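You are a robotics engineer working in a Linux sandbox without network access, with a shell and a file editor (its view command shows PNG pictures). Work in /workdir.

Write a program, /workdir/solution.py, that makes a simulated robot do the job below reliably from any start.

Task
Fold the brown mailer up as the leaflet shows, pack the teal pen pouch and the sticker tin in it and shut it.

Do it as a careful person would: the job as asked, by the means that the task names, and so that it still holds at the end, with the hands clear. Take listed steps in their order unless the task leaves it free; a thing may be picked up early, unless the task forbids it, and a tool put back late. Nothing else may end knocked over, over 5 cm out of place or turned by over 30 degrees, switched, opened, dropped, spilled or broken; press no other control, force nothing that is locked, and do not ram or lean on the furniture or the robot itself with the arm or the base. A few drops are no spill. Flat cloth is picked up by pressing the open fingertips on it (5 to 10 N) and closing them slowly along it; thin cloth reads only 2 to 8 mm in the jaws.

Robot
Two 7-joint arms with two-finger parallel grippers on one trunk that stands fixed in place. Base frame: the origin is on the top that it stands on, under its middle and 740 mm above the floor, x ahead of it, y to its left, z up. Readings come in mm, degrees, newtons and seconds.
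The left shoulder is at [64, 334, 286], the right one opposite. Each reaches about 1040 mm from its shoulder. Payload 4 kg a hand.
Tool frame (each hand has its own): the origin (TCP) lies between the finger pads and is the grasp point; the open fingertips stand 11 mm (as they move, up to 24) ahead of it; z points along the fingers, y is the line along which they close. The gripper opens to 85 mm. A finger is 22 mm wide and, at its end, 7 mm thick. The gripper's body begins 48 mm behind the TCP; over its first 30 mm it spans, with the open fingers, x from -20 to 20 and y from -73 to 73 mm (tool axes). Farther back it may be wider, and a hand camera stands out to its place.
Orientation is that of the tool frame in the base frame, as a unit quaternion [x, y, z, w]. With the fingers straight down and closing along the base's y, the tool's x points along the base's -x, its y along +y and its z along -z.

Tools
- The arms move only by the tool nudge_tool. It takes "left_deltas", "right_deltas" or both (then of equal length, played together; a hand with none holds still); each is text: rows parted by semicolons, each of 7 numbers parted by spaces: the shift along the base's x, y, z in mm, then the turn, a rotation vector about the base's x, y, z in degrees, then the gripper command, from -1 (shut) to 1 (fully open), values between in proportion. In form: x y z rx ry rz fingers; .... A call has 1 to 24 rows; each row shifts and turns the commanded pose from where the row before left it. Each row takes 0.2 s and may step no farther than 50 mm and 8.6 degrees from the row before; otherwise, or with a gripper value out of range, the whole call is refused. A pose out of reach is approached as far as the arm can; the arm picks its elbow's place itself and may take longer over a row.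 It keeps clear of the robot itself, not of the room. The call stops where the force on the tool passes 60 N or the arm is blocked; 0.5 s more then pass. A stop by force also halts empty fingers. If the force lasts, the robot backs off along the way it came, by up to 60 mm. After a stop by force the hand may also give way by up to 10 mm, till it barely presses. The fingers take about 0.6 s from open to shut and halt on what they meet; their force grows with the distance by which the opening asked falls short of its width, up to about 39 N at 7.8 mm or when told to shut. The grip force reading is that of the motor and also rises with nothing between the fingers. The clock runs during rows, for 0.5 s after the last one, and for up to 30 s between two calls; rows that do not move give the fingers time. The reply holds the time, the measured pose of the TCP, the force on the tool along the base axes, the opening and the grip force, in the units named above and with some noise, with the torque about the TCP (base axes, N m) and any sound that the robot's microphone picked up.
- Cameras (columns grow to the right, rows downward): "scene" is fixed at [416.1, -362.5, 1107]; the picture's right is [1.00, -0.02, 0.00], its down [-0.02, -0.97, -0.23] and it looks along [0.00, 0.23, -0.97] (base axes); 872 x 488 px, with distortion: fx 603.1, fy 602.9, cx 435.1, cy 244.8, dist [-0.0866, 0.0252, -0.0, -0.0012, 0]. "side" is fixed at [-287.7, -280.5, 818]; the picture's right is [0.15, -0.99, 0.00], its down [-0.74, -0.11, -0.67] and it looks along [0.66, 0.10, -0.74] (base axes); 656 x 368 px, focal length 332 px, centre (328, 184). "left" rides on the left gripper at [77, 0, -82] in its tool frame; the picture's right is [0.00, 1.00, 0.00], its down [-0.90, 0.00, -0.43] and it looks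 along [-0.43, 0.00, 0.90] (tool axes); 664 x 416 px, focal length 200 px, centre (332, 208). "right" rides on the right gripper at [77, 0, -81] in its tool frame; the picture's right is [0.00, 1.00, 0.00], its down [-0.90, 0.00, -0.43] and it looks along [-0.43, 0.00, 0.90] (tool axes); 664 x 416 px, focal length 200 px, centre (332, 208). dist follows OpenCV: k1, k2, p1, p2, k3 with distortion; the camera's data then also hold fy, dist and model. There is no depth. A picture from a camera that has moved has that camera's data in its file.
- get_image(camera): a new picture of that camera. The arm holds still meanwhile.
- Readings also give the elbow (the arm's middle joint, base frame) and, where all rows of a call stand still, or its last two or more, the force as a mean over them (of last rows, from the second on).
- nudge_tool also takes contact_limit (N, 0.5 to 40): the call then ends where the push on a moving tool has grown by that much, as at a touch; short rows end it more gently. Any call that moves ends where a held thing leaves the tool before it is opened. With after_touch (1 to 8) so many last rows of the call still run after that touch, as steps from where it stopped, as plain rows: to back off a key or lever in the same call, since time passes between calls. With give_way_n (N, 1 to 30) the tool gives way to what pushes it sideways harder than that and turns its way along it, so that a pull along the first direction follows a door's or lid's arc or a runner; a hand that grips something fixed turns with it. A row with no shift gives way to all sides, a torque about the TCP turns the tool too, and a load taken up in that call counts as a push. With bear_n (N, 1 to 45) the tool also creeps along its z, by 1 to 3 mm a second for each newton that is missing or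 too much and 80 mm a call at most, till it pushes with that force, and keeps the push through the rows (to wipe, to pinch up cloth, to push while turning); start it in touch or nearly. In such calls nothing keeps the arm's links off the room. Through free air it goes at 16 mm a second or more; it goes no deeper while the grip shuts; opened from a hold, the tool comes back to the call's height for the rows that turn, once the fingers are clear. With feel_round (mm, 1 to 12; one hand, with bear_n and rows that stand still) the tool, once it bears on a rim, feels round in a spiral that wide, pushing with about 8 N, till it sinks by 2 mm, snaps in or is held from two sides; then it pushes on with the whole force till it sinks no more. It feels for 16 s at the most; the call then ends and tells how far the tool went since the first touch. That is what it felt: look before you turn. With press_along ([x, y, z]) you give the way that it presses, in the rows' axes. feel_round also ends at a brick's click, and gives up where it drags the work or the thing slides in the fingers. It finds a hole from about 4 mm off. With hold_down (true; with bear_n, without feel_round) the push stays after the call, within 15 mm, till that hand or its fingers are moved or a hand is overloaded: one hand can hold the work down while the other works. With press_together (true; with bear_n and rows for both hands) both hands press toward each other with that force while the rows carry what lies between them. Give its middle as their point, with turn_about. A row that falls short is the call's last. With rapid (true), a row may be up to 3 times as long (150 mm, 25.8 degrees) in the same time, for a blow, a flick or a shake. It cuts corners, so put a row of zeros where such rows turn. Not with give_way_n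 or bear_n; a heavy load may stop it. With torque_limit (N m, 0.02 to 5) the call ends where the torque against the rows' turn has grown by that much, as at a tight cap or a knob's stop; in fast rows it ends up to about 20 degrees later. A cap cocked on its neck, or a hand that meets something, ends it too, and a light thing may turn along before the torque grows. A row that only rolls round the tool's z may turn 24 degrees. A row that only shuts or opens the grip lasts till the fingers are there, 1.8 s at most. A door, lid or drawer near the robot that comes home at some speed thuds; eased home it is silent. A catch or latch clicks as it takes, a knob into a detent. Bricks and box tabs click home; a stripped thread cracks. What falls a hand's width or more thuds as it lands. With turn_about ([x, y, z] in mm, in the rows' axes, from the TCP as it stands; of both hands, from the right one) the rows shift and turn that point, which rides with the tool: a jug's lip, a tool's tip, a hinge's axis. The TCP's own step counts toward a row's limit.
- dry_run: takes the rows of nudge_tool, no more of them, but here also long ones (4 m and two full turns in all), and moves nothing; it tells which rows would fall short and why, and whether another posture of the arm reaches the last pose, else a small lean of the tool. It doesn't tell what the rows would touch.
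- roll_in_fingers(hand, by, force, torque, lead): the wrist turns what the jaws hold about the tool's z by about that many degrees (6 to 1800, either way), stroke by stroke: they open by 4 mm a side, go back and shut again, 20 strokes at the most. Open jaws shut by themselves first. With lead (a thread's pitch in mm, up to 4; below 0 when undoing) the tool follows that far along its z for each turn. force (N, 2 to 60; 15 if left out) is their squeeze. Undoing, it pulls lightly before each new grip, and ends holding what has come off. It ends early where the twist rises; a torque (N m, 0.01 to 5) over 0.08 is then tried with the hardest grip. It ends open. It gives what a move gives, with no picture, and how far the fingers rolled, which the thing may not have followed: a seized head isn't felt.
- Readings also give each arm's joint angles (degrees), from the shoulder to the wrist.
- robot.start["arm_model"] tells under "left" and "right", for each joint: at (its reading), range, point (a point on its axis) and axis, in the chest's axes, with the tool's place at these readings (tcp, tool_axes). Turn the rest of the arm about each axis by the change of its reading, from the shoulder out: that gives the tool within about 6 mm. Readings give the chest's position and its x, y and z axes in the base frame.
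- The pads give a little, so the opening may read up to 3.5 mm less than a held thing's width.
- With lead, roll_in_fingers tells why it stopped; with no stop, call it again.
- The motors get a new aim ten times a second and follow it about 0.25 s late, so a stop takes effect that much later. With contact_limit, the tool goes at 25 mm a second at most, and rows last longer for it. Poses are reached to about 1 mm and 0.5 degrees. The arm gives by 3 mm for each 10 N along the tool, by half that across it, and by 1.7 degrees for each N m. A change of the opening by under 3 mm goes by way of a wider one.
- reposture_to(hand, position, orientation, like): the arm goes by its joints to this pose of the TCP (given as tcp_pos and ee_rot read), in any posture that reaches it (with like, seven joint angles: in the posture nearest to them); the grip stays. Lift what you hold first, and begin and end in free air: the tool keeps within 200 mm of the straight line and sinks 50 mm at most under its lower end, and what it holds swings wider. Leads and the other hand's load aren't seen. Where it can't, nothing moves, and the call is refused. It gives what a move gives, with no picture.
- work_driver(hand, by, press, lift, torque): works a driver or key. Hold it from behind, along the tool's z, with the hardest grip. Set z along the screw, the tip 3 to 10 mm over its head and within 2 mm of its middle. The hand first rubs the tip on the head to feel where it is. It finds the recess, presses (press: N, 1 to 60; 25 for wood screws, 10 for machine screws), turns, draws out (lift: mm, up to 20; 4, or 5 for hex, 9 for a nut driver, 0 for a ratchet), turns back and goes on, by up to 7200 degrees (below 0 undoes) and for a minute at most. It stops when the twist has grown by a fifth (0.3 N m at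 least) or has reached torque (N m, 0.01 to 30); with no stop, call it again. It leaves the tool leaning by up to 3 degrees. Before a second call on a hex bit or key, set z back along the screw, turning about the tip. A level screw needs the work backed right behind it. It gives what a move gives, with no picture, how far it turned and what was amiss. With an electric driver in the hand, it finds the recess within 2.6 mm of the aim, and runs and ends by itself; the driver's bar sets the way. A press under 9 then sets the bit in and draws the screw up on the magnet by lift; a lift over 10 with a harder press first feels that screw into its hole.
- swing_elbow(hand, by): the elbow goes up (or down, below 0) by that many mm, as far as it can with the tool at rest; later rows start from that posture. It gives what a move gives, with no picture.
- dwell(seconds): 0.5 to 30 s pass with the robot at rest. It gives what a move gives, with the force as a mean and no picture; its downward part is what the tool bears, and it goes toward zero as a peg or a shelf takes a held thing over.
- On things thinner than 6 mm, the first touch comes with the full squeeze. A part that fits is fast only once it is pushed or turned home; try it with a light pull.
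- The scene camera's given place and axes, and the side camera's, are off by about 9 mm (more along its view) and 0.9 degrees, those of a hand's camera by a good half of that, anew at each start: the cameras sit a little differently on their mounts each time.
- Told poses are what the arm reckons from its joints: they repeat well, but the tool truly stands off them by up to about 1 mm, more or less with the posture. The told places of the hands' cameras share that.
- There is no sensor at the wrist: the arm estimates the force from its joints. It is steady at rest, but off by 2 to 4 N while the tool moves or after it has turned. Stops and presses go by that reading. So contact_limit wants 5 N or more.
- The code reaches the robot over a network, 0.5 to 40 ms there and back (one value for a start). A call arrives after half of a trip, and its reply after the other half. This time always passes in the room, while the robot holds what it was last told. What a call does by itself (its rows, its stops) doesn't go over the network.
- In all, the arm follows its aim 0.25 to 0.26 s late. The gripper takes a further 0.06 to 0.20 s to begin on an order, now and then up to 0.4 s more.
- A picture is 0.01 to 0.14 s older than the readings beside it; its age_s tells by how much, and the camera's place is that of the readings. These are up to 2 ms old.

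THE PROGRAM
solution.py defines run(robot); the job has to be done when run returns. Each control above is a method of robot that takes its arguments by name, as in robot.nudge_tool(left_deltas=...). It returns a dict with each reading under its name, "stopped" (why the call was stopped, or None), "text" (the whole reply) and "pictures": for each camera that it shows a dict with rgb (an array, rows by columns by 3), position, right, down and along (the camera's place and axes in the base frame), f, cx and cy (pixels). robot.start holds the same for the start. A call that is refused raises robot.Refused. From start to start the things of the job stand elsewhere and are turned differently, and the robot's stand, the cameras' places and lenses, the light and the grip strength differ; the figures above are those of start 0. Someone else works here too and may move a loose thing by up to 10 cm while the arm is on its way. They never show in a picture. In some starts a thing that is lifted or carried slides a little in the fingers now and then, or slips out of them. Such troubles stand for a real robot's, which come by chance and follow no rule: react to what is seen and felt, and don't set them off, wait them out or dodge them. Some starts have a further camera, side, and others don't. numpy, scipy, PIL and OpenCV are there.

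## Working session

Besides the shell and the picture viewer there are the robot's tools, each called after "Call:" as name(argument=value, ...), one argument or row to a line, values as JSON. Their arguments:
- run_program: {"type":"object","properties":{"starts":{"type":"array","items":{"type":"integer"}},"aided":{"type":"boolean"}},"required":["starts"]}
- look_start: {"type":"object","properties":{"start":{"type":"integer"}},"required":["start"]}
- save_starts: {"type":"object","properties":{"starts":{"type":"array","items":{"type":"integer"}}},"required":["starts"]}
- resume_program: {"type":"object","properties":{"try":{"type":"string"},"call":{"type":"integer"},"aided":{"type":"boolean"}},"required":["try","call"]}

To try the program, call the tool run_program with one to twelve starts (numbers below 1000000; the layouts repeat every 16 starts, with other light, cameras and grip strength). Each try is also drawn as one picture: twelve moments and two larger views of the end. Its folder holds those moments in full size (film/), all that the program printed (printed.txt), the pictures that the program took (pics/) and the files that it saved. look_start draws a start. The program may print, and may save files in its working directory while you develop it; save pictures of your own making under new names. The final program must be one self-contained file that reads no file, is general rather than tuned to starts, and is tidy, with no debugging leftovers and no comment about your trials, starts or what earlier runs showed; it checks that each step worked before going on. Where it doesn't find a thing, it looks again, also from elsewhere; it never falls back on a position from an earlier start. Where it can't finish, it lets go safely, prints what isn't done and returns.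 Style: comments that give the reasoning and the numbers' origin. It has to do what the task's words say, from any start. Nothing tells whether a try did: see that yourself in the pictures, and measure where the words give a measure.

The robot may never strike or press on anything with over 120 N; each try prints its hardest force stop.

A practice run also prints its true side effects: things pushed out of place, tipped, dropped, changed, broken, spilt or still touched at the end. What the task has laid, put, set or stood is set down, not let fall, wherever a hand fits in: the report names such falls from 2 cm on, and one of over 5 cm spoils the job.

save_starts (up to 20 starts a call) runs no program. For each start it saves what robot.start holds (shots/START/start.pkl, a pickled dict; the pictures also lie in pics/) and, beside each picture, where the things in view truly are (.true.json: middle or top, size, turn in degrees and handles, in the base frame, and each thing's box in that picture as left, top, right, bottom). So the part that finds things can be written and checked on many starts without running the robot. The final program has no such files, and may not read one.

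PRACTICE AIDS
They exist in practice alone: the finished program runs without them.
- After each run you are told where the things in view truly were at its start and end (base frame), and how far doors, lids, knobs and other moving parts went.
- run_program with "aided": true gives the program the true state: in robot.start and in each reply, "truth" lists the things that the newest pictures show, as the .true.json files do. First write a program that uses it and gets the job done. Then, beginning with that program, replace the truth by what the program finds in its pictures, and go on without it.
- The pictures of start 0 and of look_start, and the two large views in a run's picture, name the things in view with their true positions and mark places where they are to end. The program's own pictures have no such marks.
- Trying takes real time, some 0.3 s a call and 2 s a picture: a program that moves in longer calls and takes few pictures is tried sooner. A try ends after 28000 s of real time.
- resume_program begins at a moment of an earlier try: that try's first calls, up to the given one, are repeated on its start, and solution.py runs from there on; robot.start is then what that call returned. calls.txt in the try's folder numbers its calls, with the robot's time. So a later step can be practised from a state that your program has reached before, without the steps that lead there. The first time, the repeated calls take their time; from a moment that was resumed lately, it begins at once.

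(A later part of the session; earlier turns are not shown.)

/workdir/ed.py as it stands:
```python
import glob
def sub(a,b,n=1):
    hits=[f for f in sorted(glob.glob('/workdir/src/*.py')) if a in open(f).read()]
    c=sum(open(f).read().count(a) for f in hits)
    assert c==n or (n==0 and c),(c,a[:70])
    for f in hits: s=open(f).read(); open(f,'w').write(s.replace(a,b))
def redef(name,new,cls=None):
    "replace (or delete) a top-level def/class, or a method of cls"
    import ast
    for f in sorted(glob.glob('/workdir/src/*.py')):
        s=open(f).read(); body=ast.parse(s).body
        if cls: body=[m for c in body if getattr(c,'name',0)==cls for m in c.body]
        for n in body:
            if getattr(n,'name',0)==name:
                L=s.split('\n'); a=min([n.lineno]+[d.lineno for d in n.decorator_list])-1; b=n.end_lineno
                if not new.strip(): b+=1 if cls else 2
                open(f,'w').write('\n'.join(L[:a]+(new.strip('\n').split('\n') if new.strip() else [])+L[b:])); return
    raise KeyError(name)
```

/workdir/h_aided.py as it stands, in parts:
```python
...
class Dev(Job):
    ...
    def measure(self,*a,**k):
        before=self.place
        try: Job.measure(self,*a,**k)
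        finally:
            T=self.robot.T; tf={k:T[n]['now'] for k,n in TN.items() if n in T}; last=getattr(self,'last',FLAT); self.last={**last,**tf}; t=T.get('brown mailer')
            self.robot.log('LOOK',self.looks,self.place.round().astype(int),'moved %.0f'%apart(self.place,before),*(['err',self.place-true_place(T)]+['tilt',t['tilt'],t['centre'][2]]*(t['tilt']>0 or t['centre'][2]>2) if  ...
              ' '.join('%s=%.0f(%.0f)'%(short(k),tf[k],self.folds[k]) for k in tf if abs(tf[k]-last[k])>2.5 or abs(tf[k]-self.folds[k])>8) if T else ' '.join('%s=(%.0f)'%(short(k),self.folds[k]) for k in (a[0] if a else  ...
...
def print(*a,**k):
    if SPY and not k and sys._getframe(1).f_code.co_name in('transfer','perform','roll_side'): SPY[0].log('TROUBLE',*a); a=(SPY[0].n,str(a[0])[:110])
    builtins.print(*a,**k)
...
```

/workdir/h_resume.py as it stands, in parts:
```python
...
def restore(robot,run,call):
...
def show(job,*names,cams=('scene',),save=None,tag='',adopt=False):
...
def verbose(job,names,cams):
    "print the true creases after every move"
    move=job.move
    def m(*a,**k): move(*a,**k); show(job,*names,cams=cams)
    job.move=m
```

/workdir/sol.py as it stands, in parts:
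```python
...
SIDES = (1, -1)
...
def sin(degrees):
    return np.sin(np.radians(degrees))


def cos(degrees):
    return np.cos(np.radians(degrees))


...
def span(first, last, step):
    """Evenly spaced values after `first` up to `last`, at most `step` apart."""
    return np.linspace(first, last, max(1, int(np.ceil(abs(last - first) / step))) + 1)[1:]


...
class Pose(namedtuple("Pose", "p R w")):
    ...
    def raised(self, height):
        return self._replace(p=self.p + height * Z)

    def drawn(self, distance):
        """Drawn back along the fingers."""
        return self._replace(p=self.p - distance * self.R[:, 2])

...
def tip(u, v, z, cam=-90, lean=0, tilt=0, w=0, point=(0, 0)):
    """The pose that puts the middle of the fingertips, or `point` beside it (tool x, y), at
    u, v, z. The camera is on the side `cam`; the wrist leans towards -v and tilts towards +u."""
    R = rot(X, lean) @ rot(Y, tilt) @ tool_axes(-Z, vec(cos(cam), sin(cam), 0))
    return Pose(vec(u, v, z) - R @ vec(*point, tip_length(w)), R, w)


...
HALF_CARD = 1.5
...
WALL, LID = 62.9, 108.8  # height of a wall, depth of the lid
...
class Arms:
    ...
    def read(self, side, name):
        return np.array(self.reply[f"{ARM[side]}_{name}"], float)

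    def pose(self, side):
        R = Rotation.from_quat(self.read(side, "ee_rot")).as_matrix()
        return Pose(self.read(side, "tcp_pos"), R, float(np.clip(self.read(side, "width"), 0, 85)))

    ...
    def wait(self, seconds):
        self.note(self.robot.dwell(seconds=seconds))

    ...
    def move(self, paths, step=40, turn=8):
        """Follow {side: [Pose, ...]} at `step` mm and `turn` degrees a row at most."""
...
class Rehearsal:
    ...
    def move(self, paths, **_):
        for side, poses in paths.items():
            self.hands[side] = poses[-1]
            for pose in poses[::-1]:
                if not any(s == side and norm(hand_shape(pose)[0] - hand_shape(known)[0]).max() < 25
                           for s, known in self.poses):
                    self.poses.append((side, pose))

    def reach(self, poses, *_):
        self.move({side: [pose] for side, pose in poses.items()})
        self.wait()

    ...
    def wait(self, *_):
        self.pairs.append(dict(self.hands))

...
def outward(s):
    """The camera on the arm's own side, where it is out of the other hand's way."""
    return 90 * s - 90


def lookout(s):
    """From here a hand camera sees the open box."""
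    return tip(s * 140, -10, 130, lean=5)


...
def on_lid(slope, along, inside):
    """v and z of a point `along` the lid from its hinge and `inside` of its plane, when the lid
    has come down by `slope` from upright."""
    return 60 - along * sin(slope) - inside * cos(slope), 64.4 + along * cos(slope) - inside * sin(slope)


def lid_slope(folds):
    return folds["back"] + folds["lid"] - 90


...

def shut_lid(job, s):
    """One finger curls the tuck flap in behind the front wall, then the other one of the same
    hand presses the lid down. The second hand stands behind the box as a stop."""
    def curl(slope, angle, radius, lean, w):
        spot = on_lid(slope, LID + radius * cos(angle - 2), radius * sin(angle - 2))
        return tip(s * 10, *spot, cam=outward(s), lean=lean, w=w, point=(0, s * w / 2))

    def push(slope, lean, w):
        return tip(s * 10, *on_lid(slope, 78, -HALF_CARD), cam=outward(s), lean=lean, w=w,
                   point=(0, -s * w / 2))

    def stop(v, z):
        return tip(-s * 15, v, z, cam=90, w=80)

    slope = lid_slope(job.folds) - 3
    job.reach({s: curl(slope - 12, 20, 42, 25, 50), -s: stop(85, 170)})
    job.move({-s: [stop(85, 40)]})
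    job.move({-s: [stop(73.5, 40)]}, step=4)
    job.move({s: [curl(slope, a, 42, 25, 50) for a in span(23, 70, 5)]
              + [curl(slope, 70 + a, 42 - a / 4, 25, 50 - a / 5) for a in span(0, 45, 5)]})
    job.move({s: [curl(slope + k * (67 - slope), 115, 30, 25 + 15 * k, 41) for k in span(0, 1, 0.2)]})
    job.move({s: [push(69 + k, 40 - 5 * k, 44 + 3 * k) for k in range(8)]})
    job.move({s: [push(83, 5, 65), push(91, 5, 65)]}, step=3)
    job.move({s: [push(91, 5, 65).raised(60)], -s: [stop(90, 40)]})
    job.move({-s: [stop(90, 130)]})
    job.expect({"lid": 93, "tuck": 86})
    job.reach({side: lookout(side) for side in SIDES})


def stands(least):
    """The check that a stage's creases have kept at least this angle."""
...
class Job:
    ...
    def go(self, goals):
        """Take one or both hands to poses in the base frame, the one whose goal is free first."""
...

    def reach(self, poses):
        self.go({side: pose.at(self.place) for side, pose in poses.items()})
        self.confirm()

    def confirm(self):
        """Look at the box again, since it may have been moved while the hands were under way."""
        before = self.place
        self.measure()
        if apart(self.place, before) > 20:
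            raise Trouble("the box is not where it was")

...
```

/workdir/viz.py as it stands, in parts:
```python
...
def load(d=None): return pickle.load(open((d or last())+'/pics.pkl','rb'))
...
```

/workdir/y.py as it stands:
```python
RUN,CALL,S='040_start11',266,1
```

```bash
cd /workdir && for s in 1 2 5 6 8 109 111 9; do grep -B12 -m1 -A0 "perform>shut_lid" runs/040_start$s/log.txt | grep LOOK | sed 's/.*err//' | tr '\n' ' '; echo; grep "perform>shut_lid" runs/040_start$s/log.txt | sed -n 3,4p | cut -d' ' -f4-; done
cat > x.py <<'E'
def at(robot,RUN,CALL):
    job=restore(robot,RUN,CALL)
    import pickle
    L=[pickle.load(open(f,'rb')) for f in sorted(glob.glob('/workdir/runs/%s/look*.pkl'%RUN))]
    job.place=[l for l in L if l['n']>CALL][0]['place']
    return job
def run(robot):
    job=at(robot,'040_start9',385); s=-1
    def curl(slope, angle, radius, lean, w):
        spot = on_lid(slope, LID + radius * cos(angle - 2), radius * sin(angle - 2))
        return tip(s * 10, *spot, cam=outward(s), lean=lean, w=w, point=(0, s * w / 2))
    def stop(v, z):
        return tip(-s * 15, v, z, cam=90, w=80)
    slope = lid_slope(job.folds) - 3; print(slope)
    job.move({-s: [stop(85, 40)]})
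    job.move({-s: [stop(73.5, 40)]}, step=4)
    P=[curl(slope, a, 42, 25, 50) for a in span(23, 70, 5)]+ [curl(slope, 70 + a, 42 - a / 4, 25, 50 - a / 5) for a in span(0, 45, 5)]+[curl(slope + k * (67 - slope), 115, 30, 25 + 15 * k, 41) for k in span(0, 1, 0.2)]
    k=0
    for n in (4,3,3,3,3,3,2,3):
        job.move({s:P[k:k+n]}); k+=n
        show(job,'front','back','lid','tuck',cams=('scene','right'),save=k)
E
./mk h_aided.py h_resume.py x.py
```

```text
 [-0.6  0.3  0.2] lid=58(61) tuck=29(26) w+=88(86) w-=88(88)  [0.5 0.8 0.2]  
l[16 75 41] F[2 6 -1] w80 r*[-11 -18 111] F[0 -6 2] w42
l[16 75 41] F[2 7 -0] w80 r*[-10 -26 91] F[0 -5 4] w42
 [-1.2  0.3 -0.2] back=88(89) lid=57(57) tuck=29(25) w+=88(88) w-=88(88)  [ 0.2  0.2 -0. ]  
l*[9 -19 109] F[1 -11 -3] w43 r[-15 76 39] F[1 7 1] w81
l*[10 -26 91] F[-1 -10 -0] w43 r[-15 76 39] F[1 7 1] w81
 [0.5 0.5 0.2] back=88(86) lid=57(60) tuck=28(26) w+=88(88) w-=88(89)  [ 1.3  0.6 -0.1] tuck=28(42) 
l[15 76 41] F[0 6 -0] w81 r*[-10 -18 109] F[2 -4 6] w42
l[15 76 41] F[0 6 0] w81 r*[-10 -26 90] F[4 -4 7] w42
 [-0.2  0.1  0. ] back=89(89) lid=57(56) tuck=29(27) w+=88(87) w-=88(89)  [-0.1  0.8 -0.7]  
l*[10 -18 109] F[-1 -4 2] w42 r[-16 75 38] F[1 4 0] w80
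l*[10 -26 91] F[-1 -4 3] w42 r[-16 75 38] F[1 4 -0] w80
 [-3.2  0.1  0.2] back=88(91) lid=57(53) tuck=29(31) w+=88(87) w-=88(87)  [0.6 0.5 0.1] w-=88(77) 
l*[10 -17 111] F[-1 -3 3] w42 r[-15 75 41] F[-2 3 0] w80
l*[10 -26 91] F[-4 0 6] w42 r[-15 75 41] F[-1 3 0] w80
 [-1.9 -1.4  0.1] lid=58(60) tuck=29(24) w+=88(89) w-=88(89)  [ 0.1 -0.4 -0.2] tuck=29(18) 
l[15 74 41] F[1 5 0] w80 r*[-10 -19 108] F[-4 -10 -1] w42
l[15 73 41] F[1 5 1] w80 r*[-9 -26 90] F[-2 -6 -0] w42
 [0.6 1.1 0.4] back=88(86) lid=58(62) tuck=28(24) w+=88(90) w-=88(88)  [0.4 1.  0.2]  
l[15 77 41] F[1 4 -0] w80 r*[-10 -19 107] F[-1 -11 4] w42
l[15 76 41] F[2 4 1] w80 r*[-10 -26 92] F[2 -10 4] w42
 [-2.1 -1.2  0.9] back=88(88) lid=58(56) tuck=29(30) w+=88(91) w-=88(89)  [0.8 0.3 0.2]  
l[15 75 40] F[1 6 -0] w80 r*[-10 -18 112] F[1 -4 1] w42
l[14 78 40] F[1 9 -1] w80 r*[-11 -30 93] F[1 -7 7] w42
```

Call:
resume_program(
  try="040_start9",
  call=385,
  aided=true,
)

```text
start 9: the program ran to its end; ended at 658 s after 26 calls; force stops 0; side effects: order box back is still touched; order box flap is still touched; picture: runs/048_start9/film.png
truly, at the start (base frame, mm): brown mailer middle [217.0, -244.0, 2.0], turned 80.0 degrees; teal pen pouch middle [206.0, -594.0, 11.0], turned -146.0 degrees; brown mailer inside top [213.0, -244.0, 3.0], turned 80.0 degrees; sticker tin middle [109.0, 46.0, 9.0], turned -131.0 degrees; brown mailer right front ear middle [323.0, -141.0, 2.0], turned to -0.0 degrees (shut 90.0, open 0.0); brown mailer right inner wall middle [252.0, -48.0, 2.0], turned to 0.0 degrees (shut 90.0, open 0.0); brown mailer right wall top middle [246.0, -82.0, 2.0], turned to 0.0 degrees (shut 90.0, open 0.0); brown mailer right outer wall middle [239.0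, -116.0, 2.0], turned to -0.0 degrees (shut 90.0, open 0.0); brown mailer front wall middle [303.0, -260.0, 2.0], turned to 0.0 degrees (shut 90.0, open 0.0); brown mailer left inner wall middle [182.0, -440.0, 2.0], turned to 0.0 degrees (shut 90.0, open 0.0)
truly, at the end (base frame, mm): brown mailer middle [318.0, -170.0, 2.0], turned 100.0 degrees; teal pen pouch middle [325.0, -170.0, 14.0], turned 11.0 degrees; brown mailer inside top [314.0, -171.0, 3.0], turned 100.0 degrees; sticker tin middle [327.0, -168.0, 34.0], turned -130.0 degrees; brown mailer back wall middle [261.0, -180.0, 33.0], turned to 87.9 degrees (shut 90.0, open 0.0); brown mailer tuck flap middle [364.0, -162.0, 79.0], turned to 104.2 degrees (shut 90.0, open 0.0); brown mailer lid middle [310.0, -171.0, 86.0], turned to 69.3 degrees (shut 90.0, open 0.0); brown mailer front wall middle [375.0, -160.0, 33.0], turned to 88.4 degrees (shut 90.0, open 0.0); brown mailer right back ear middle [270.0, -82.0, 33.0], turned to 89.5 degrees (shut 90.0, open 0.0); brown mailer left lid wing middle [334.0, -256.0, 65.0], turned to 88.5 degrees (shut 90.0, open 0.0); brown mailer right lid wing middle [304.0, -84.0, 65.0], turned to 88.5 degrees (shut 90.0, open 0.0); brown mailer right inner wall middle [303.0, -80.0, 33.0], turned to 87.1 degrees (shut 90.0, open 0.0); brown mailer left wall top middle [335.0, -264.0, 64.0], turned to 92.3 degrees (shut 90.0, open 0.0); brown mailer right wall top middle [302.0, -76.0, 64.0], turned to 92.2 degrees (shut 90.0, open 0.0); brown mailer right outer wall middle [301.0, -73.0, 33.0], turned to 89.5 degrees (shut 90.0, open 0.0); brown mailer left front ear middle [366.0, -258.0, 32.0], turned to 89.5 degrees (shut 90.0, open 0.0)
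truly, parts that move: brown mailer right front ear turns from 90 (shut) to 0 (open) degrees: -0 at the start, -39.7 to 150 on the way, 89.5 at the end; brown mailer right inner wall turns from 90 (shut) to 0 (open) degrees: 0 at the start, 0 to 108.6 on the way, 87.1 at the end; brown mailer right wall top turns from 90 (shut) to 0 (open) degrees: 0 at the start, 0 to 94.8 on the way, 92.2 at the end; brown mailer right outer wall turns from 90 (shut) to 0 (open) degrees: -0 at the start, -0 to 90.3 on the way, 89.5 at the end; brown mailer front wall turns from 90 (shut) to 0 (open) degrees: 0 at the start, -0.1 to 149.7 on the way, 88.4 at the end; brown mailer left inner wall turns from 90 (shut) to 0 (open) degrees: 0 at the start, 0 to 109.6 on the way, 87 at the end; brown mailer left front ear turns from 90 (shut) to 0 (open) degrees: -0 at the start, -39.7 to 150.7 on the way, 89.5 at the end; brown mailer right lid wing turns from 90 (shut) to 0 (open) degrees: 0 at the start, 0 to 96.2 on the way, 88.5 at the end
51.453181019174394
390  front=88 back=88 lid=58 tuck=32 l[15 74 40] F[2 2 0] w80 r*[-10 -45 142] F[1 -0 1] w50
393  front=88 back=88 lid=58 tuck=45 l[15 74 40] F[2 3 0] w80 r*[-9 -44 132] F[0 0 2] w50
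396  front=88 back=88 lid=60 tuck=54 l[15 74 40] F[1 4 -1] w80 r*[-10 -40 123] F[1 -2 2] w50
399  front=88 back=88 lid=60 tuck=66 l[16 75 40] F[1 6 -1] w80 r*[-10 -34 116] F[1 -3 2] w48
402  front=88 back=88 lid=60 tuck=82 l[15 77 40] F[1 7 -0] w80 r*[-10 -26 113] F[0 -6 2] w45
405  front=88 back=88 lid=56 tuck=101 l[15 76 40] F[2 6 0] w80 r*[-10 -18 112] F[2 -6 2] w42
408  front=88 back=88 lid=61 tuck=104 l[15 76 40] F[2 6 -0] w80 r*[-10 -21 105] F[2 -4 3] w42
411  front=88 back=88 lid=69 tuck=104 l[15 76 40] F[2 6 -0] w80 r*[-10 -26 92] F[-0 -4 2] w42
```

```bash
cd /workdir && python3 - <<'E'
from ed import *
redef('shut_lid','''
def shut_lid(job, s):
    """One finger curls the tuck flap in behind the front wall, then the other one of the same
    hand presses the lid down. The second hand stands behind the box as a stop."""
    def curl(slope, angle, radius=33, lean=25):
        spot = on_lid(slope, LID + radius * cos(angle), radius * sin(angle))
        return tip(s * 10, *spot, cam=outward(s), lean=lean, w=42, point=(0, s * 21))

    def push(slope, lean, w):
        return tip(s * 10, *on_lid(slope, 78, -HALF_CARD), cam=outward(s), lean=lean, w=w,
                   point=(0, -s * w / 2))

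    def stop(v, z):
        return tip(-s * 15, v, z, cam=90, w=80)

    slope = lid_slope(job.folds)
    job.reach({s: curl(slope - 15, 18, 42), -s: stop(85, 170)})
    job.move({-s: [stop(85, 40)]})
    job.move({-s: [stop(73.5, 40)]}, step=4)
    # The flap's edge passes over the front wall only while the lid slopes by less than 60 degrees,
    # and comes down behind it only if it is curled by more than 104. Some 10 are lost to give.
    job.move({s: [curl(np.interp(a, (40, 90), (slope, 51)), a, np.interp(a, (40, 90), (42, 33)))
                  for a in span(20, 124, 5)]})
    job.move({s: [curl(51 + k, 124, lean=25 + k) for k in span(0, 15, 3)]})
    job.move({s: [push(69 + k, 40 - 5 * k, 42 + 3.3 * k) for k in range(8)]})
    job.move({s: [push(83, 5, 65), push(91, 5, 65)]}, step=3)
    job.move({s: [push(91, 5, 65).raised(90)], -s: [stop(90, 40)]})
    job.move({-s: [stop(90, 150)]})
    job.reach({side: lookout(side) for side in SIDES}, LID_STATES)
''')
sub('''def lid_slope(folds):''','''# How the lid can be after shutting it: shut, or sprung up again with its flap outside.
LID_STATES = [{"lid": 93, "tuck": 86}, {"lid": 64, "tuck": 50}]


def lid_slope(folds):''')
sub('''    def reach(self, poses):
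        self.go({side: pose.at(self.place) for side, pose in poses.items()})
        self.confirm()

    def confirm(self):''','''    def reach(self, poses, guesses=({},)):
        self.go({side: pose.at(self.place) for side, pose in poses.items()})
        self.confirm(guesses)

    def confirm(self, guesses=({},)):''')
sub('''        before = self.place
        self.measure()
''','''        before = self.place
        self.measure(guesses=guesses)
''')
s=open('x.py').read()
open('h_resume.py','a').write(s[:s.index('def run')])
E
cat > x.py <<'E'
def run(robot):
    job=at(robot,'040_start9',CALL); s=-1
    N=('front','back','lid','tuck'); C=('scene','right')
    verbose(job,N,C)
    shut_lid(job,s); print(job.folds['lid'],job.folds['back'])
    job.wait(30); show(job,*N,cams=C)
E
echo CALL=379 > y.py; ./mk h_aided.py h_resume.py x.py y.py; ls runs/040_start9/state*
```

```text
runs/040_start9/state010.pkl
runs/040_start9/state063.pkl
runs/040_start9/state087.pkl
runs/040_start9/state110.pkl
runs/040_start9/state133.pkl
runs/040_start9/state151.pkl
runs/040_start9/state223.pkl
runs/040_start9/state279.pkl
runs/040_start9/state309.pkl
runs/040_start9/state338.pkl
runs/040_start9/state357.pkl
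runs/040_start9/state379.pkl
runs/040_start9/state409.pkl
runs/040_start9/state438.pkl
```

Call:
resume_program(
  try="040_start9",
  call=385,
  aided=true,
)

```text
start 9: the program ran to its end; ended at 718 s after 38 calls; force stops 0; side effects: none; picture: runs/049_start9/film.png
truly, at the start (base frame, mm): brown mailer middle [217.0, -244.0, 2.0], turned 80.0 degrees; teal pen pouch middle [206.0, -594.0, 11.0], turned -146.0 degrees; brown mailer inside top [213.0, -244.0, 3.0], turned 80.0 degrees; sticker tin middle [109.0, 46.0, 9.0], turned -131.0 degrees; brown mailer right front ear middle [323.0, -141.0, 2.0], turned to -0.0 degrees (shut 90.0, open 0.0); brown mailer right inner wall middle [252.0, -48.0, 2.0], turned to 0.0 degrees (shut 90.0, open 0.0); brown mailer right wall top middle [246.0, -82.0, 2.0], turned to 0.0 degrees (shut 90.0, open 0.0); brown mailer right outer wall middle [239.0, -116.0, 2.0], turned to -0.0 degrees (shut 90.0, open 0.0); brown mailer front wall middle [303.0, -260.0, 2.0], turned to 0.0 degrees (shut 90.0, open 0.0); brown mailer left inner wall middle [182.0, -440.0, 2.0], turned to 0.0 degrees (shut 90.0, open 0.0)
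truly, at the end (base frame, mm): brown mailer middle [332.0, -169.0, 2.0], turned 100.0 degrees; sticker tin middle [341.0, -167.0, 34.0], turned -130.0 degrees; brown mailer left wall top middle [349.0, -263.0, 64.0], turned to 92.2 degrees (shut 90.0, open 0.0); brown mailer right wall top middle [316.0, -75.0, 64.0], turned to 92.2 degrees (shut 90.0, open 0.0); brown mailer left lid wing middle [345.0, -256.0, 43.0], turned to 88.9 degrees (shut 90.0, open 0.0); brown mailer right lid wing middle [314.0, -84.0, 43.0], turned to 88.9 degrees (shut 90.0, open 0.0); brown mailer left outer wall middle [350.0, -266.0, 33.0], turned to 89.5 degrees (shut 90.0, open 0.0); brown mailer right outer wall middle [315.0, -72.0, 33.0], turned to 89.5 degrees (shut 90.0, open 0.0); brown mailer left inner wall middle [348.0, -259.0, 33.0], turned to 87.1 degrees (shut 90.0, open 0.0); brown mailer right inner wall middle [316.0, -79.0, 33.0], turned to 87.2 degrees (shut 90.0, open 0.0); brown mailer left front ear middle [381.0, -257.0, 32.0], turned to 89.5 degrees (shut 90.0, open 0.0); brown mailer right front ear middle [347.0, -70.0, 32.0], turned to 89.5 degrees (shut 90.0, open 0.0); brown mailer lid middle [328.0, -170.0, 66.0], turned to 90.8 degrees (shut 90.0, open 0.0); brown mailer tuck flap middle [384.0, -160.0, 39.0], turned to 88.2 degrees (shut 90.0, open 0.0); brown mailer front wall middle [389.0, -159.0, 33.0], turned to 88.1 degrees (shut 90.0, open 0.0); brown mailer back wall middle [276.0, -179.0, 33.0], turned to 87.8 degrees (shut 90.0, open 0.0)
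truly, parts that move: brown mailer right front ear turns from 90 (shut) to 0 (open) degrees: -0 at the start, -0 to 89.5 on the way, 89.5 at the end; brown mailer right inner wall turns from 90 (shut) to 0 (open) degrees: 0 at the start, 0 to 87.2 on the way, 87.2 at the end; brown mailer right wall top turns from 90 (shut) to 0 (open) degrees: 0 at the start, 0 to 92.2 on the way, 92.2 at the end; brown mailer right outer wall turns from 90 (shut) to 0 (open) degrees: -0 at the start, -0 to 89.5 on the way, 89.5 at the end; brown mailer front wall turns from 90 (shut) to 0 (open) degrees: 0 at the start, 0 to 88.4 on the way, 88.1 at the end; brown mailer left inner wall turns from 90 (shut) to 0 (open) degrees: 0 at the start, 0 to 87.1 on the way, 87.1 at the end; brown mailer tuck flap turns from 90 (shut) to 0 (open) degrees: 28.6 at the start, 28.6 to 118.3 on the way, 88.2 at the end; brown mailer lid turns from 90 (shut) to 0 (open) degrees: 57.9 at the start, 55.9 to 90.8 on the way, 90.8 at the end
387  front=88 back=88 lid=58 tuck=29 l*[15 85 40] F[1 -1 0] w80 r[-11 -22 180] F[2 1 1] w42
390  front=88 back=88 lid=58 tuck=29 l*[15 73 40] F[1 2 0] w80 r[-11 -22 180] F[2 1 0] w42
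393  front=88 back=88 lid=56 tuck=116 l[16 76 40] F[3 5 -0] w80 r*[-10 -11 111] F[1 -6 3] w43
396  front=88 back=88 lid=68 tuck=118 l[15 75 40] F[3 4 0] w80 r*[-10 -19 92] F[1 -4 4] w42
399  front=88 back=88 lid=74 tuck=98 l[15 73 40] F[2 -0 2] w80 r*[-9 -47 83] F[2 2 1] w66
402  front=88 back=88 lid=91 tuck=88 l[15 73 40] F[2 -1 2] w80 r*[-10 -52 64] F[3 0 4] w66
405  front=88 back=88 lid=91 tuck=88 l*[15 89 40] F[0 1 2] w80 r*[-10 -50 153] F[2 0 -1] w66
408  front=88 back=88 lid=91 tuck=88 l*[15 89 149] F[4 1 1] w80 r[-10 -51 152] F[2 0 -1] w66
89.64464596173148 89.59009477437833
417  front=88 back=88 lid=91 tuck=88 dwell l[143 -1 131] F[3 2 3] w0 r[-136 -2 130] F[4 -0 -1] w0
```

```bash
cd /workdir && echo CALL=409 > y.py; ./mk h_aided.py h_resume.py x.py y.py; W=210 ./lg 040 14 1 66
```

```text
1 2s survey>unfold l*[64 801 369] F[1 0 -1] w85 r*[374 34 370] F[-1 0 -1] w85
2 9s survey>unfold reposture_to l[64 801 369] F[1 -0 -1] w85 r[380 -260 390] F[3 -3 4] w85
3 14s survey>unfold reposture_to l[379 260 390] F[-1 1 -2] w85 r[380 -260 390] F[3 -3 4] w85
STOCK 0.46 [137.9 160.6 129.1] [ 70.5 545.5 164. ] [  37. -133.    0.]
===== fold the front wall
PLAN +1[180   0 130] +1[336 -80 100] -1 +1[324 -80 120] +1 +1[ 288 -120   90] -1[ 288 -100  120] +1[ 288 -160   90] +1 -1 +1 -1
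TRANSFER r tin 0.7 1 y5 lean-15 [  37 -133  280] [ 535 -120  120]
7 43s make_way>travel l[-75 -251 390] F[0 -0 -2] w85 r*[-596 43 260] F[-5 1 4] w40
8 48s pick>travel l*[-167 236 94] F[-1 -1 -1] w70 r[-596 44 260] F[-5 1 4] w40
9 50s pick>travel l*[-165 263 82] F[-1 -0 -1] w70 r[-596 43 260] F[-5 1 4] w40
13 51s transfer>pick l*[-165 260 13] F[1 -1 0] w70 r[-596 43 260] F[-5 1 4] w40
14 53s transfer>pick l*[-165 262 8] F[1 -0 -0] w50 r[-596 43 260] F[-5 1 4] w40
15 54s transfer>pick l*[-165 262 23] F[0 -0 -2] w50 r[-596 43 260] F[-5 1 4] w40
16 59s put>travel l*[-428 -78 23] F[0 2 -3] w50 r[-596 43 260] F[-5 0 4] w40
17 61s put>travel l*[-468 -132 23] F[-0 2 -2] w50 r[-596 43 260] F[-5 0 4] w40
18 62s transfer>put l*[-468 -132 8] F[1 1 1] w50 r[-596 43 260] F[-5 0 4] w40
19 63s transfer>put l*[-467 -131 9] F[-0 2 -2] w56 r[-596 43 260] F[-5 0 4] w40
20 65s transfer>put l*[-467 -131 99] F[-1 1 -2] w56 r[-596 43 260] F[-5 0 4] w40
24 72s go>travel l*[-205 63 71] F[-1 -1 -2] w0 r[-596 43 260] F[-5 0 3] w40
25 73s go>travel l*[-194 71 69] F[-1 -1 -1] w0 r[-596 43 260] F[-5 0 3] w40
26 76s go>travel l[-194 71 69] F[-0 -0 -0] w0 r*[-195 -71 71] F[-6 0 3] w0
LOOK 4 [138 162 129] moved 1 err [ 0.3  1.8 -0. ] 
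30 78s prepare>slide l*[-194 71 0] F[-0 0 3] w0 r*[-195 -71 2] F[-4 -1 4] w0
31 79s prepare>slide l*[-195 63 0] F[0 4 2] w0 r*[-196 -63 2] F[-4 -4 4] w0
32 84s prepare>slide l*[-278 184 0] F[3 1 2] w0 r*[-223 75 4] F[-1 1 10] w0
33 88s prepare>slide l*[-346 129 0] F[1 3 2] w0 r*[-347 5 2] F[-5 0 4] w0
34 89s prepare>slide l*[-195 70 0] F[0 -2 3] w0 r*[-196 -71 2] F[-6 0 4] w0
35 90s prepare>slide l*[-194 70 89] F[-1 -0 -1] w0 r*[-196 -72 92] F[-5 -0 2] w0
LOOK 5 [128  27 134] moved 66 err [-0.5  1.7  0.3] 
39 101s go>travel l*[15 -123 73] F[-2 -0 -2] w0 r[-256 -77 92] F[-4 1 2] w0
40 103s go>travel l*[45 -137 71] F[-1 -0 -1] w0 r[-255 -78 92] F[-4 0 2] w0
41 108s go>travel l[45 -137 71] F[-0 0 -1] w0 r*[-34 203 156] F[1 -0 1] w0
42 111s go>travel l[45 -137 71] F[-1 0 -1] w0 r*[46 304 71] F[3 -1 -1] w0
43 113s travel>raise_elbow swing_elbow l[45 -137 71] F[-1 0 -1] w0 r[46 304 71] F[2 -1 -1] w0
LOOK 6 [127  25 133] moved 3 err [-1.4 -0.3  0. ] 
47 115s prepare>slide l*[45 -137 1] F[-2 -0 2] w0 r*[46 304 1] F[3 1 -1] w0
48 116s prepare>slide l*[45 -130 1] F[-0 -8 -1] w0 r*[46 298 1] F[3 8 -1] w0
49 118s prepare>slide l*[-17 -154 1] F[-1 -5 2] w0 r*[9 273 2] F[5 8 -1] w0
50 119s prepare>slide l*[46 -137 1] F[-1 2 -1] w0 r*[46 304 2] F[3 -3 -1] w0
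51 120s prepare>slide l*[45 -138 91] F[-0 0 -3] w0 r*[46 304 91] F[3 0 -3] w0
LOOK 7 [180  -1 130] moved 1 err [-0.4 -1.1 -0.2] 
55 123s go>travel l*[26 -137 90] F[-0 1 -1] w0 r[47 303 91] F[3 1 -2] w0
56 129s go>travel l[26 -137 90] F[-1 1 -2] w0 r*[-22 326 215] F[-3 3 4] w0
57 130s go>travel l[26 -137 89] F[-1 0 -2] w0 r*[-22 321 214] F[-3 1 3] w0 | stopped: stopped in row 3 (right hand): the arm was blocked (forearm on something outside); the commanded pose is now t | stopped in 
TROUBLE fold the front wall: stopped in row 3 (right hand): the arm was blocked (forearm on something outside); the commanded pose is now the measured one
58 131s recover>let_go l*[26 -137 89] F[-1 0 -2] w24 r*[-22 321 215] F[-3 1 2] w24
59 132s recover>let_go l*[25 -138 122] F[-0 -1 -1] w24 r*[-19 323 240] F[-3 1 3] w24 | stopped: stopped in row 2 (right hand): the arm was blocked (forearm on something outside); the commanded pose is now t | s
TROUBLE fold the front wall: stopped in row 2 (right hand): the arm was blocked (forearm on something outside); the commanded pose is now the measured one
60 133s recover>let_go l*[26 -137 124] F[-1 1 -2] w48 r*[-18 323 242] F[-4 1 4] w48
61 134s recover>let_go l*[25 -137 159] F[1 0 -0] w48 r*[-12 325 271] F[-2 1 2] w48 | stopped: stopped in row 2 (right hand): the arm was blocked (forearm on something outside); the commanded pose is now t | sto
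TROUBLE fold the front wall: stopped in row 2 (right hand): the arm was blocked (forearm on something outside); the commanded pose is now the measured one
62 135s recover>let_go l*[26 -137 164] F[-0 -0 -2] w72 r*[-10 325 277] F[-2 1 3] w72
63 136s recover>let_go l*[27 -138 234] F[-1 1 -3] w72 r*[6 327 344] F[-4 0 2] w72
64 139s go>travel l*[72 -321 391] F[-0 0 -2] w85 r[5 327 344] F[-3 0 3] w72
65 140s go>travel l[71 -321 390] F[0 0 -1] w85 r*[4 323 343] F[-3 1 2] w72 | stopped: stopped in row 2 (right hand): the arm was blocked (forearm on something outside); the commanded pose is now t | stopped in 
TROUBLE fold the front wall: stopped in row 2 (right hand): the arm was blocked (forearm on something outside); the commanded pose is now the measured one
66 140s recover>let_go l*[71 -321 390] F[-0 0 -1] w85 r*[5 322 346] F[-3 1 2] w85
```

Call:
resume_program(
  try="040_start9",
  call=409,
  aided=true,
)

```text
start 9: the program ran to its end; ended at 765 s after 38 calls; force stops 0; side effects: none; picture: runs/050_start9/film.png
truly, at the start (base frame, mm): brown mailer middle [217.0, -244.0, 2.0], turned 80.0 degrees; teal pen pouch middle [206.0, -594.0, 11.0], turned -146.0 degrees; brown mailer inside top [213.0, -244.0, 3.0], turned 80.0 degrees; sticker tin middle [109.0, 46.0, 9.0], turned -131.0 degrees; brown mailer right front ear middle [323.0, -141.0, 2.0], turned to -0.0 degrees (shut 90.0, open 0.0); brown mailer right inner wall middle [252.0, -48.0, 2.0], turned to 0.0 degrees (shut 90.0, open 0.0); brown mailer right wall top middle [246.0, -82.0, 2.0], turned to 0.0 degrees (shut 90.0, open 0.0); brown mailer right outer wall middle [239.0, -116.0, 2.0], turned to -0.0 degrees (shut 90.0, open 0.0); brown mailer front wall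 middle [303.0, -260.0, 2.0], turned to 0.0 degrees (shut 90.0, open 0.0); brown mailer left inner wall middle [182.0, -440.0, 2.0], turned to 0.0 degrees (shut 90.0, open 0.0)
truly, at the end (base frame, mm): brown mailer middle [322.0, -170.0, 2.0], turned 100.0 degrees; teal pen pouch middle [330.0, -169.0, 14.0], turned 11.0 degrees; sticker tin middle [332.0, -167.0, 34.0], turned -130.0 degrees; brown mailer left wall top middle [338.0, -264.0, 64.0], turned to 92.1 degrees (shut 90.0, open 0.0); brown mailer left lid wing middle [341.0, -256.0, 67.0], turned to 88.4 degrees (shut 90.0, open 0.0); brown mailer right wall top middle [306.0, -77.0, 64.0], turned to 92.0 degrees (shut 90.0, open 0.0); brown mailer right lid wing middle [311.0, -83.0, 67.0], turned to 88.4 degrees (shut 90.0, open 0.0); brown mailer left outer wall middle [339.0, -267.0, 33.0], turned to 89.6 degrees (shut 90.0, open 0.0); brown mailer right outer wall middle [305.0, -73.0, 33.0], turned to 89.6 degrees (shut 90.0, open 0.0); brown mailer right inner wall middle [306.0, -80.0, 33.0], turned to 87.3 degrees (shut 90.0, open 0.0); brown mailer lid middle [315.0, -172.0, 88.0], turned to 64.7 degrees (shut 90.0, open 0.0); brown mailer tuck flap middle [390.0, -158.0, 102.0], turned to 44.5 degrees (shut 90.0, open 0.0); brown mailer front wall middle [377.0, -161.0, 33.0], turned to 91.2 degrees (shut 90.0, open 0.0); brown mailer back wall middle [266.0, -180.0, 33.0], turned to 90.1 degrees (shut 90.0, open 0.0)
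truly, parts that move: brown mailer right front ear turns from 90 (shut) to 0 (open) degrees: -0 at the start, -0 to -0 on the way, -0 at the end; brown mailer right inner wall turns from 90 (shut) to 0 (open) degrees: 0 at the start, 0 to 87.3 on the way, 87.3 at the end; brown mailer right wall top turns from 90 (shut) to 0 (open) degrees: 0 at the start, 0 to 92.2 on the way, 92 at the end; brown mailer right outer wall turns from 90 (shut) to 0 (open) degrees: -0 at the start, -0 to 89.6 on the way, 89.6 at the end; brown mailer front wall turns from 90 (shut) to 0 (open) degrees: 0 at the start, 0 to 91.2 on the way, 91.2 at the end; brown mailer left inner wall turns from 90 (shut) to 0 (open) degrees: 0 at the start, 0 to 87.3 on the way, 87.3 at the end; brown mailer tuck flap turns from 90 (shut) to 0 (open) degrees: 28.6 at the start, 28.6 to 103.9 on the way, 44.5 at the end; brown mailer lid turns from 90 (shut) to 0 (open) degrees: 57.9 at the start, 55.4 to 87.4 on the way, 64.7 at the end
417  front=91 back=90 lid=64 tuck=44 l*[14 84 40] F[1 3 2] w80 r[-10 -39 162] F[1 0 1] w42
420  front=91 back=90 lid=64 tuck=44 l*[14 72 40] F[3 1 1] w80 r[-10 -39 162] F[2 0 1] w42
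423  front=91 back=90 lid=63 tuck=98 l[15 78 40] F[4 7 2] w80 r*[-10 -16 111] F[-1 -12 5] w44
426  front=91 back=89 lid=75 tuck=87 l[15 80 40] F[5 11 2] w80 r*[-11 -26 94] F[1 -14 7] w44
429  front=91 back=90 lid=75 tuck=53 l[14 73 40] F[2 1 -0] w80 r*[-9 -48 82] F[3 0 1] w65
432  front=91 back=90 lid=87 tuck=45 l[14 73 40] F[3 2 -0] w80 r*[-10 -51 66] F[2 1 9] w66
435  front=91 back=90 lid=65 tuck=44 l*[14 89 40] F[3 -0 1] w80 r*[-9 -51 151] F[4 0 -2] w65
438  front=91 back=90 lid=65 tuck=44 l*[14 89 150] F[3 1 3] w80 r[-9 -51 151] F[4 0 -2] w65
64.65360136072312 89.8257569156812
447  front=91 back=90 lid=65 tuck=44 dwell l[143 -12 131] F[2 2 2] w0 r[-137 -13 130] F[3 0 -1] w0
```

```bash
cd /workdir && python3 - <<'E'
from ed import *
sub('''    # The flap's edge passes over the front wall only while the lid slopes by less than 60 degrees,
    # and comes down behind it only if it is curled by more than 104. Some 10 are lost to give.
''','''    # The flap's edge passes over the front wall only while the lid slopes by less than 60 degrees,
    # and comes down behind it only if it is curled by more than 104. Some 10 are lost to give.
    if slope > 60:  # a finger's pad lifts the lid by the flap's edge, and the wings keep it up
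        tuck = job.folds["tuck"]
        way = [(slope, -10, 85), (slope, tuck, 75), (slope, tuck, 52), (slope - 4, tuck - 20, 52),
               (46, tuck - 35, 52), (46, tuck - 10, 54), (46, tuck - 10, 80), (40, -10, 80)]
        job.move({s: [curl(*spot, lean=45).drawn(-18) for spot in way] + [curl(38, 18, 42)]}, step=8)
        slope = 52
''')
E
sed -i 's/^    verbose(job,N,C)/    verbose(job,N,C); mv=job.move\n    def each(p,**k):\n        if k.get("step")==8:\n            for q in p[s]: mv({s:[q]},**k)\n        else: mv(p,**k)\n    job.move=each/' x.py; ./mk h_aided.py h_resume.py x.py y.py
```

```text
(no output)
```

Call:
resume_program(
  try="040_start9",
  call=409,
  aided=true,
)

```text
start 9: the program ran to its end; ended at 792 s after 65 calls; force stops 0; side effects: none; picture: runs/051_start9/film.png
truly, at the start (base frame, mm): brown mailer middle [217.0, -244.0, 2.0], turned 80.0 degrees; teal pen pouch middle [206.0, -594.0, 11.0], turned -146.0 degrees; brown mailer inside top [213.0, -244.0, 3.0], turned 80.0 degrees; sticker tin middle [109.0, 46.0, 9.0], turned -131.0 degrees; brown mailer right front ear middle [323.0, -141.0, 2.0], turned to -0.0 degrees (shut 90.0, open 0.0); brown mailer right inner wall middle [252.0, -48.0, 2.0], turned to 0.0 degrees (shut 90.0, open 0.0); brown mailer right wall top middle [246.0, -82.0, 2.0], turned to 0.0 degrees (shut 90.0, open 0.0); brown mailer right outer wall middle [239.0, -116.0, 2.0], turned to -0.0 degrees (shut 90.0, open 0.0); brown mailer front wall middle [303.0, -260.0, 2.0], turned to 0.0 degrees (shut 90.0, open 0.0); brown mailer left inner wall middle [182.0, -440.0, 2.0], turned to 0.0 degrees (shut 90.0, open 0.0)
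truly, at the end (base frame, mm): brown mailer middle [334.0, -169.0, 2.0], turned 100.0 degrees; sticker tin middle [344.0, -166.0, 34.0], turned -130.0 degrees; brown mailer left wall top middle [351.0, -263.0, 64.0], turned to 91.9 degrees (shut 90.0, open 0.0); brown mailer right wall top middle [317.0, -76.0, 64.0], turned to 91.9 degrees (shut 90.0, open 0.0); brown mailer left lid wing middle [348.0, -256.0, 42.0], turned to 88.9 degrees (shut 90.0, open 0.0); brown mailer left outer wall middle [351.0, -266.0, 33.0], turned to 89.6 degrees (shut 90.0, open 0.0); brown mailer right lid wing middle [317.0, -84.0, 42.0], turned to 88.9 degrees (shut 90.0, open 0.0); brown mailer left inner wall middle [350.0, -259.0, 33.0], turned to 87.4 degrees (shut 90.0, open 0.0); brown mailer right outer wall middle [317.0, -72.0, 33.0], turned to 89.6 degrees (shut 90.0, open 0.0); brown mailer right inner wall middle [318.0, -79.0, 33.0], turned to 87.5 degrees (shut 90.0, open 0.0); brown mailer lid middle [332.0, -170.0, 65.0], turned to 90.1 degrees (shut 90.0, open 0.0); brown mailer tuck flap middle [386.0, -160.0, 37.0], turned to 89.4 degrees (shut 90.0, open 0.0); brown mailer back wall middle [278.0, -179.0, 33.0], turned to 89.4 degrees (shut 90.0, open 0.0); brown mailer front wall middle [390.0, -160.0, 33.0], turned to 90.2 degrees (shut 90.0, open 0.0)
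truly, parts that move: brown mailer right front ear turns from 90 (shut) to 0 (open) degrees: -0 at the start, -0 to -0 on the way, -0 at the end; brown mailer right inner wall turns from 90 (shut) to 0 (open) degrees: 0 at the start, 0 to 87.5 on the way, 87.5 at the end; brown mailer right wall top turns from 90 (shut) to 0 (open) degrees: 0 at the start, 0 to 92 on the way, 91.9 at the end; brown mailer right outer wall turns from 90 (shut) to 0 (open) degrees: -0 at the start, -0 to 89.6 on the way, 89.6 at the end; brown mailer front wall turns from 90 (shut) to 0 (open) degrees: 0 at the start, 0 to 91.2 on the way, 90.2 at the end; brown mailer left inner wall turns from 90 (shut) to 0 (open) degrees: 0 at the start, 0 to 87.4 on the way, 87.4 at the end; brown mailer tuck flap turns from 90 (shut) to 0 (open) degrees: 44 at the start, 37.3 to 119.8 on the way, 89.4 at the end; brown mailer lid turns from 90 (shut) to 0 (open) degrees: 63.7 at the start, 39.2 to 90.1 on the way, 90.1 at the end
417  front=91 back=90 lid=64 tuck=44 l*[14 84 40] F[2 3 2] w80 r[-10 -39 162] F[1 1 0] w42
420  front=91 back=90 lid=64 tuck=44 l*[14 73 40] F[2 1 1] w80 r[-10 -39 162] F[2 1 0] w42
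423  front=91 back=90 lid=64 tuck=44 l[14 73 40] F[1 1 0] w80 r*[-10 -78 166] F[1 -0 1] w42
426  front=91 back=90 lid=64 tuck=47 l[14 73 40] F[1 0 -0] w80 r*[-10 -81 90] F[0 0 1] w42
429  front=91 back=90 lid=62 tuck=50 l[14 74 40] F[2 2 -1] w80 r*[-10 -61 99] F[-0 -4 1] w42
432  front=91 back=90 lid=53 tuck=45 l[14 73 40] F[1 2 -0] w80 r*[-9 -59 126] F[2 -1 -1] w42
435  front=91 back=90 lid=39 tuck=37 l[14 73 40] F[2 1 -1] w80 r*[-10 -35 170] F[2 -0 0] w42
438  front=91 back=90 lid=39 tuck=40 l[14 73 40] F[1 2 -1] w80 r*[-11 -44 149] F[1 1 2] w42
441  front=91 back=90 lid=39 tuck=40 l[14 73 40] F[2 1 -1] w80 r*[-10 -70 153] F[1 1 1] w42
444  front=91 back=90 lid=39 tuck=40 l[14 73 40] F[3 1 -0] w80 r*[-9 -23 219] F[0 -0 1] w42
447  front=91 back=90 lid=39 tuck=40 l[14 73 40] F[3 0 1] w80 r*[-10 -23 183] F[2 -1 0] w42
450  front=91 back=90 lid=50 tuck=117 l[14 75 40] F[4 5 1] w80 r*[-10 -11 109] F[1 -4 1] w42
453  front=91 back=90 lid=63 tuck=120 l[14 74 40] F[4 4 0] w80 r*[-10 -19 90] F[1 -2 2] w42
456  front=90 back=89 lid=72 tuck=102 l[15 73 40] F[2 2 1] w80 r*[-10 -48 82] F[3 2 1] w66
459  front=90 back=89 lid=90 tuck=90 l[15 73 40] F[2 2 1] w80 r*[-9 -51 63] F[2 1 3] w65
462  front=90 back=89 lid=90 tuck=89 l*[14 89 40] F[2 2 1] w80 r*[-9 -50 152] F[2 0 -0] w65
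465  front=90 back=89 lid=90 tuck=89 l*[14 89 149] F[2 1 1] w80 r[-10 -50 152] F[2 0 0] w65
90.45860254597865 90.4930487509297
474  front=90 back=89 lid=90 tuck=89 dwell l[145 0 131] F[2 4 1] w0 r[-136 -1 129] F[4 -1 -0] w0
```

```bash
cd /workdir && python3 - <<'E'
from ed import *
sub('''        way = [(slope, -10, 85), (slope, tuck, 75), (slope, tuck, 52), (slope - 4, tuck - 20, 52),
               (46, tuck - 35, 52), (46, tuck - 10, 54), (46, tuck - 10, 80), (40, -10, 80)]
''','''        way = [(slope, -10, 85), (slope, tuck, 75), (slope, tuck, 52), (48, tuck, 52), (48, tuck, 78),
               (40, -10, 80)]
''')
E
cat fake.py; ./mk h_aided.py; python3 fake.py 14
```

```text
"kinematic fake robot: checks the logic of the planner offline"
from data import *
from sol import *
import sol,time,sys
class Fake:
    Refused=KeyError; least=3
    def __init__(s):
        s.P={sd:tip(380,sd*260,390,cam=0,w=85) for sd in SIDES}; s.t=0; s.job=None; s.start=s.reply(); s.worst={}
    def reply(s):
        r=dict(stopped=None,clock=s.t,heard='click')
        for sd,h in ARM.items():
            p=s.P[sd]; r.update({h+'_tcp_pos':p.p,h+'_ee_rot':Rotation.from_matrix(p.R).as_quat(),h+'_width':max(p.w,s.least),h+'_elbow':upright_elbow(sd,p.drawn(HAND).p),h+'_wrist_force':0*Z})
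        return r
    def dwell(s,seconds): s.t+=seconds; return s.reply()
    def nudge_tool(s,**kw):
        import traceback; who='>'.join([f.name for f in traceback.extract_stack()[:-1] if f.name not in('move','send','work','go','<module>')][-3:])
        rows={sd:[list(map(float,l.split())) for l in kw[h+'_deltas'].split(';')] for sd,h in ARM.items() if h+'_deltas' in kw}
        for rr in zip(*rows.values()):
            for sd,r in zip(rows,rr):
                r=np.array(r); assert norm(r[:3])<=50 and norm(r[3:6])<=8.6; p=s.P[sd]; s.P[sd]=Pose(p.p+r[:3],rot(r[3:6],norm(r[3:6]))@p.R,(r[6]+1)*42.5)
                st=s.job.room.strain(sd,*hand_shape(s.P[sd]))
                if st>.7: s.worst['strain '+who]=max(round(st,1),s.worst.get('strain '+who,0))
            a,b=(arm_balls(sd,s.P[sd]) for sd in SIDES); g=least_gap(a[:,:3],a[:,3],b); s.t+=.2
            if g<0: s.worst['gap '+who]=min(round(g),s.worst.get('gap '+who,0))
        s.t+=.5; return s.reply()
class J(Job):
    def survey(s): pass
    def measure(s,unsure=(),guesses=({},),reach=0): s.folds.update(guesses[0])
    def spot(s,thing): return True
    def look(s): pass
    def listen(s): return 2
    def transfer(s,thing,h):
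        print('  T',thing.name[-5:],'%.1f'%h.cost,h.side,'y%.0f lean%.0f'%(h.grasp.p[1],atan2(h.grasp.R[1,2],-h.grasp.R[2,2])),h.source.astype(int),h.target.astype(int),end=''); s.robot.least=thing.width; Job.transfer(s,thing,h); s.robot.least=3
    def make_way_for(s,hold,path): print('  S',len(s.todo),list(hold),path[-1].astype(int),end=''); Job.make_way_for(s,hold,path)
R=pickle.load(open('rooms2.pkl','rb'))
for i in map(int,sys.argv[1:]):
    t=time.time(); f=Fake(); j=f.job=J(f); T=truth(i); j.room=R[i][0]; j.place=T['box']; j.things={POUCH:T['pouch'],TIN:T['tin']}; print('==',i,end='')
    try: j.work()
    except Trouble as e: print('TROUBLE',e)
    print('\n   %.0fs sim, %.0fs cpu'%(f.t,time.time()-t),{k:float(v) for k,v in f.worst.items()})
== 14  T r tin 0.6 1 y5 lean-15 [  37 -133  -82] [ 500 -120  150]  S 12 [1, -1] [ 29  -2 150]  S 12 [1, -1] [147 -41  89]  S 12 [-1, 1] [170 -48  77]  S 12 [1, -1] [204 -60  60]  S 11 [1] [336 -80 100]  S 9 [1] [312 -60 110]  S 7 [1] [ 288 -100   90]  S 5 [1] [ 288 -160   90]  T pouch 0.1 1 y-4 lean12 [ 72 545 164] [ 286 -160    0]  T r tin 0.0 -1 y0 lean0 [ 500 -120  240] [ 286 -160   90]
   610s sim, 23s cpu {'strain slide>reach>travel': 7.3, 'gap perform>fold_back_ear': -3.0, 'strain perform>fold_wings>pinch': 0.9, 'strain perform>fold_wings': 1.0}
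```

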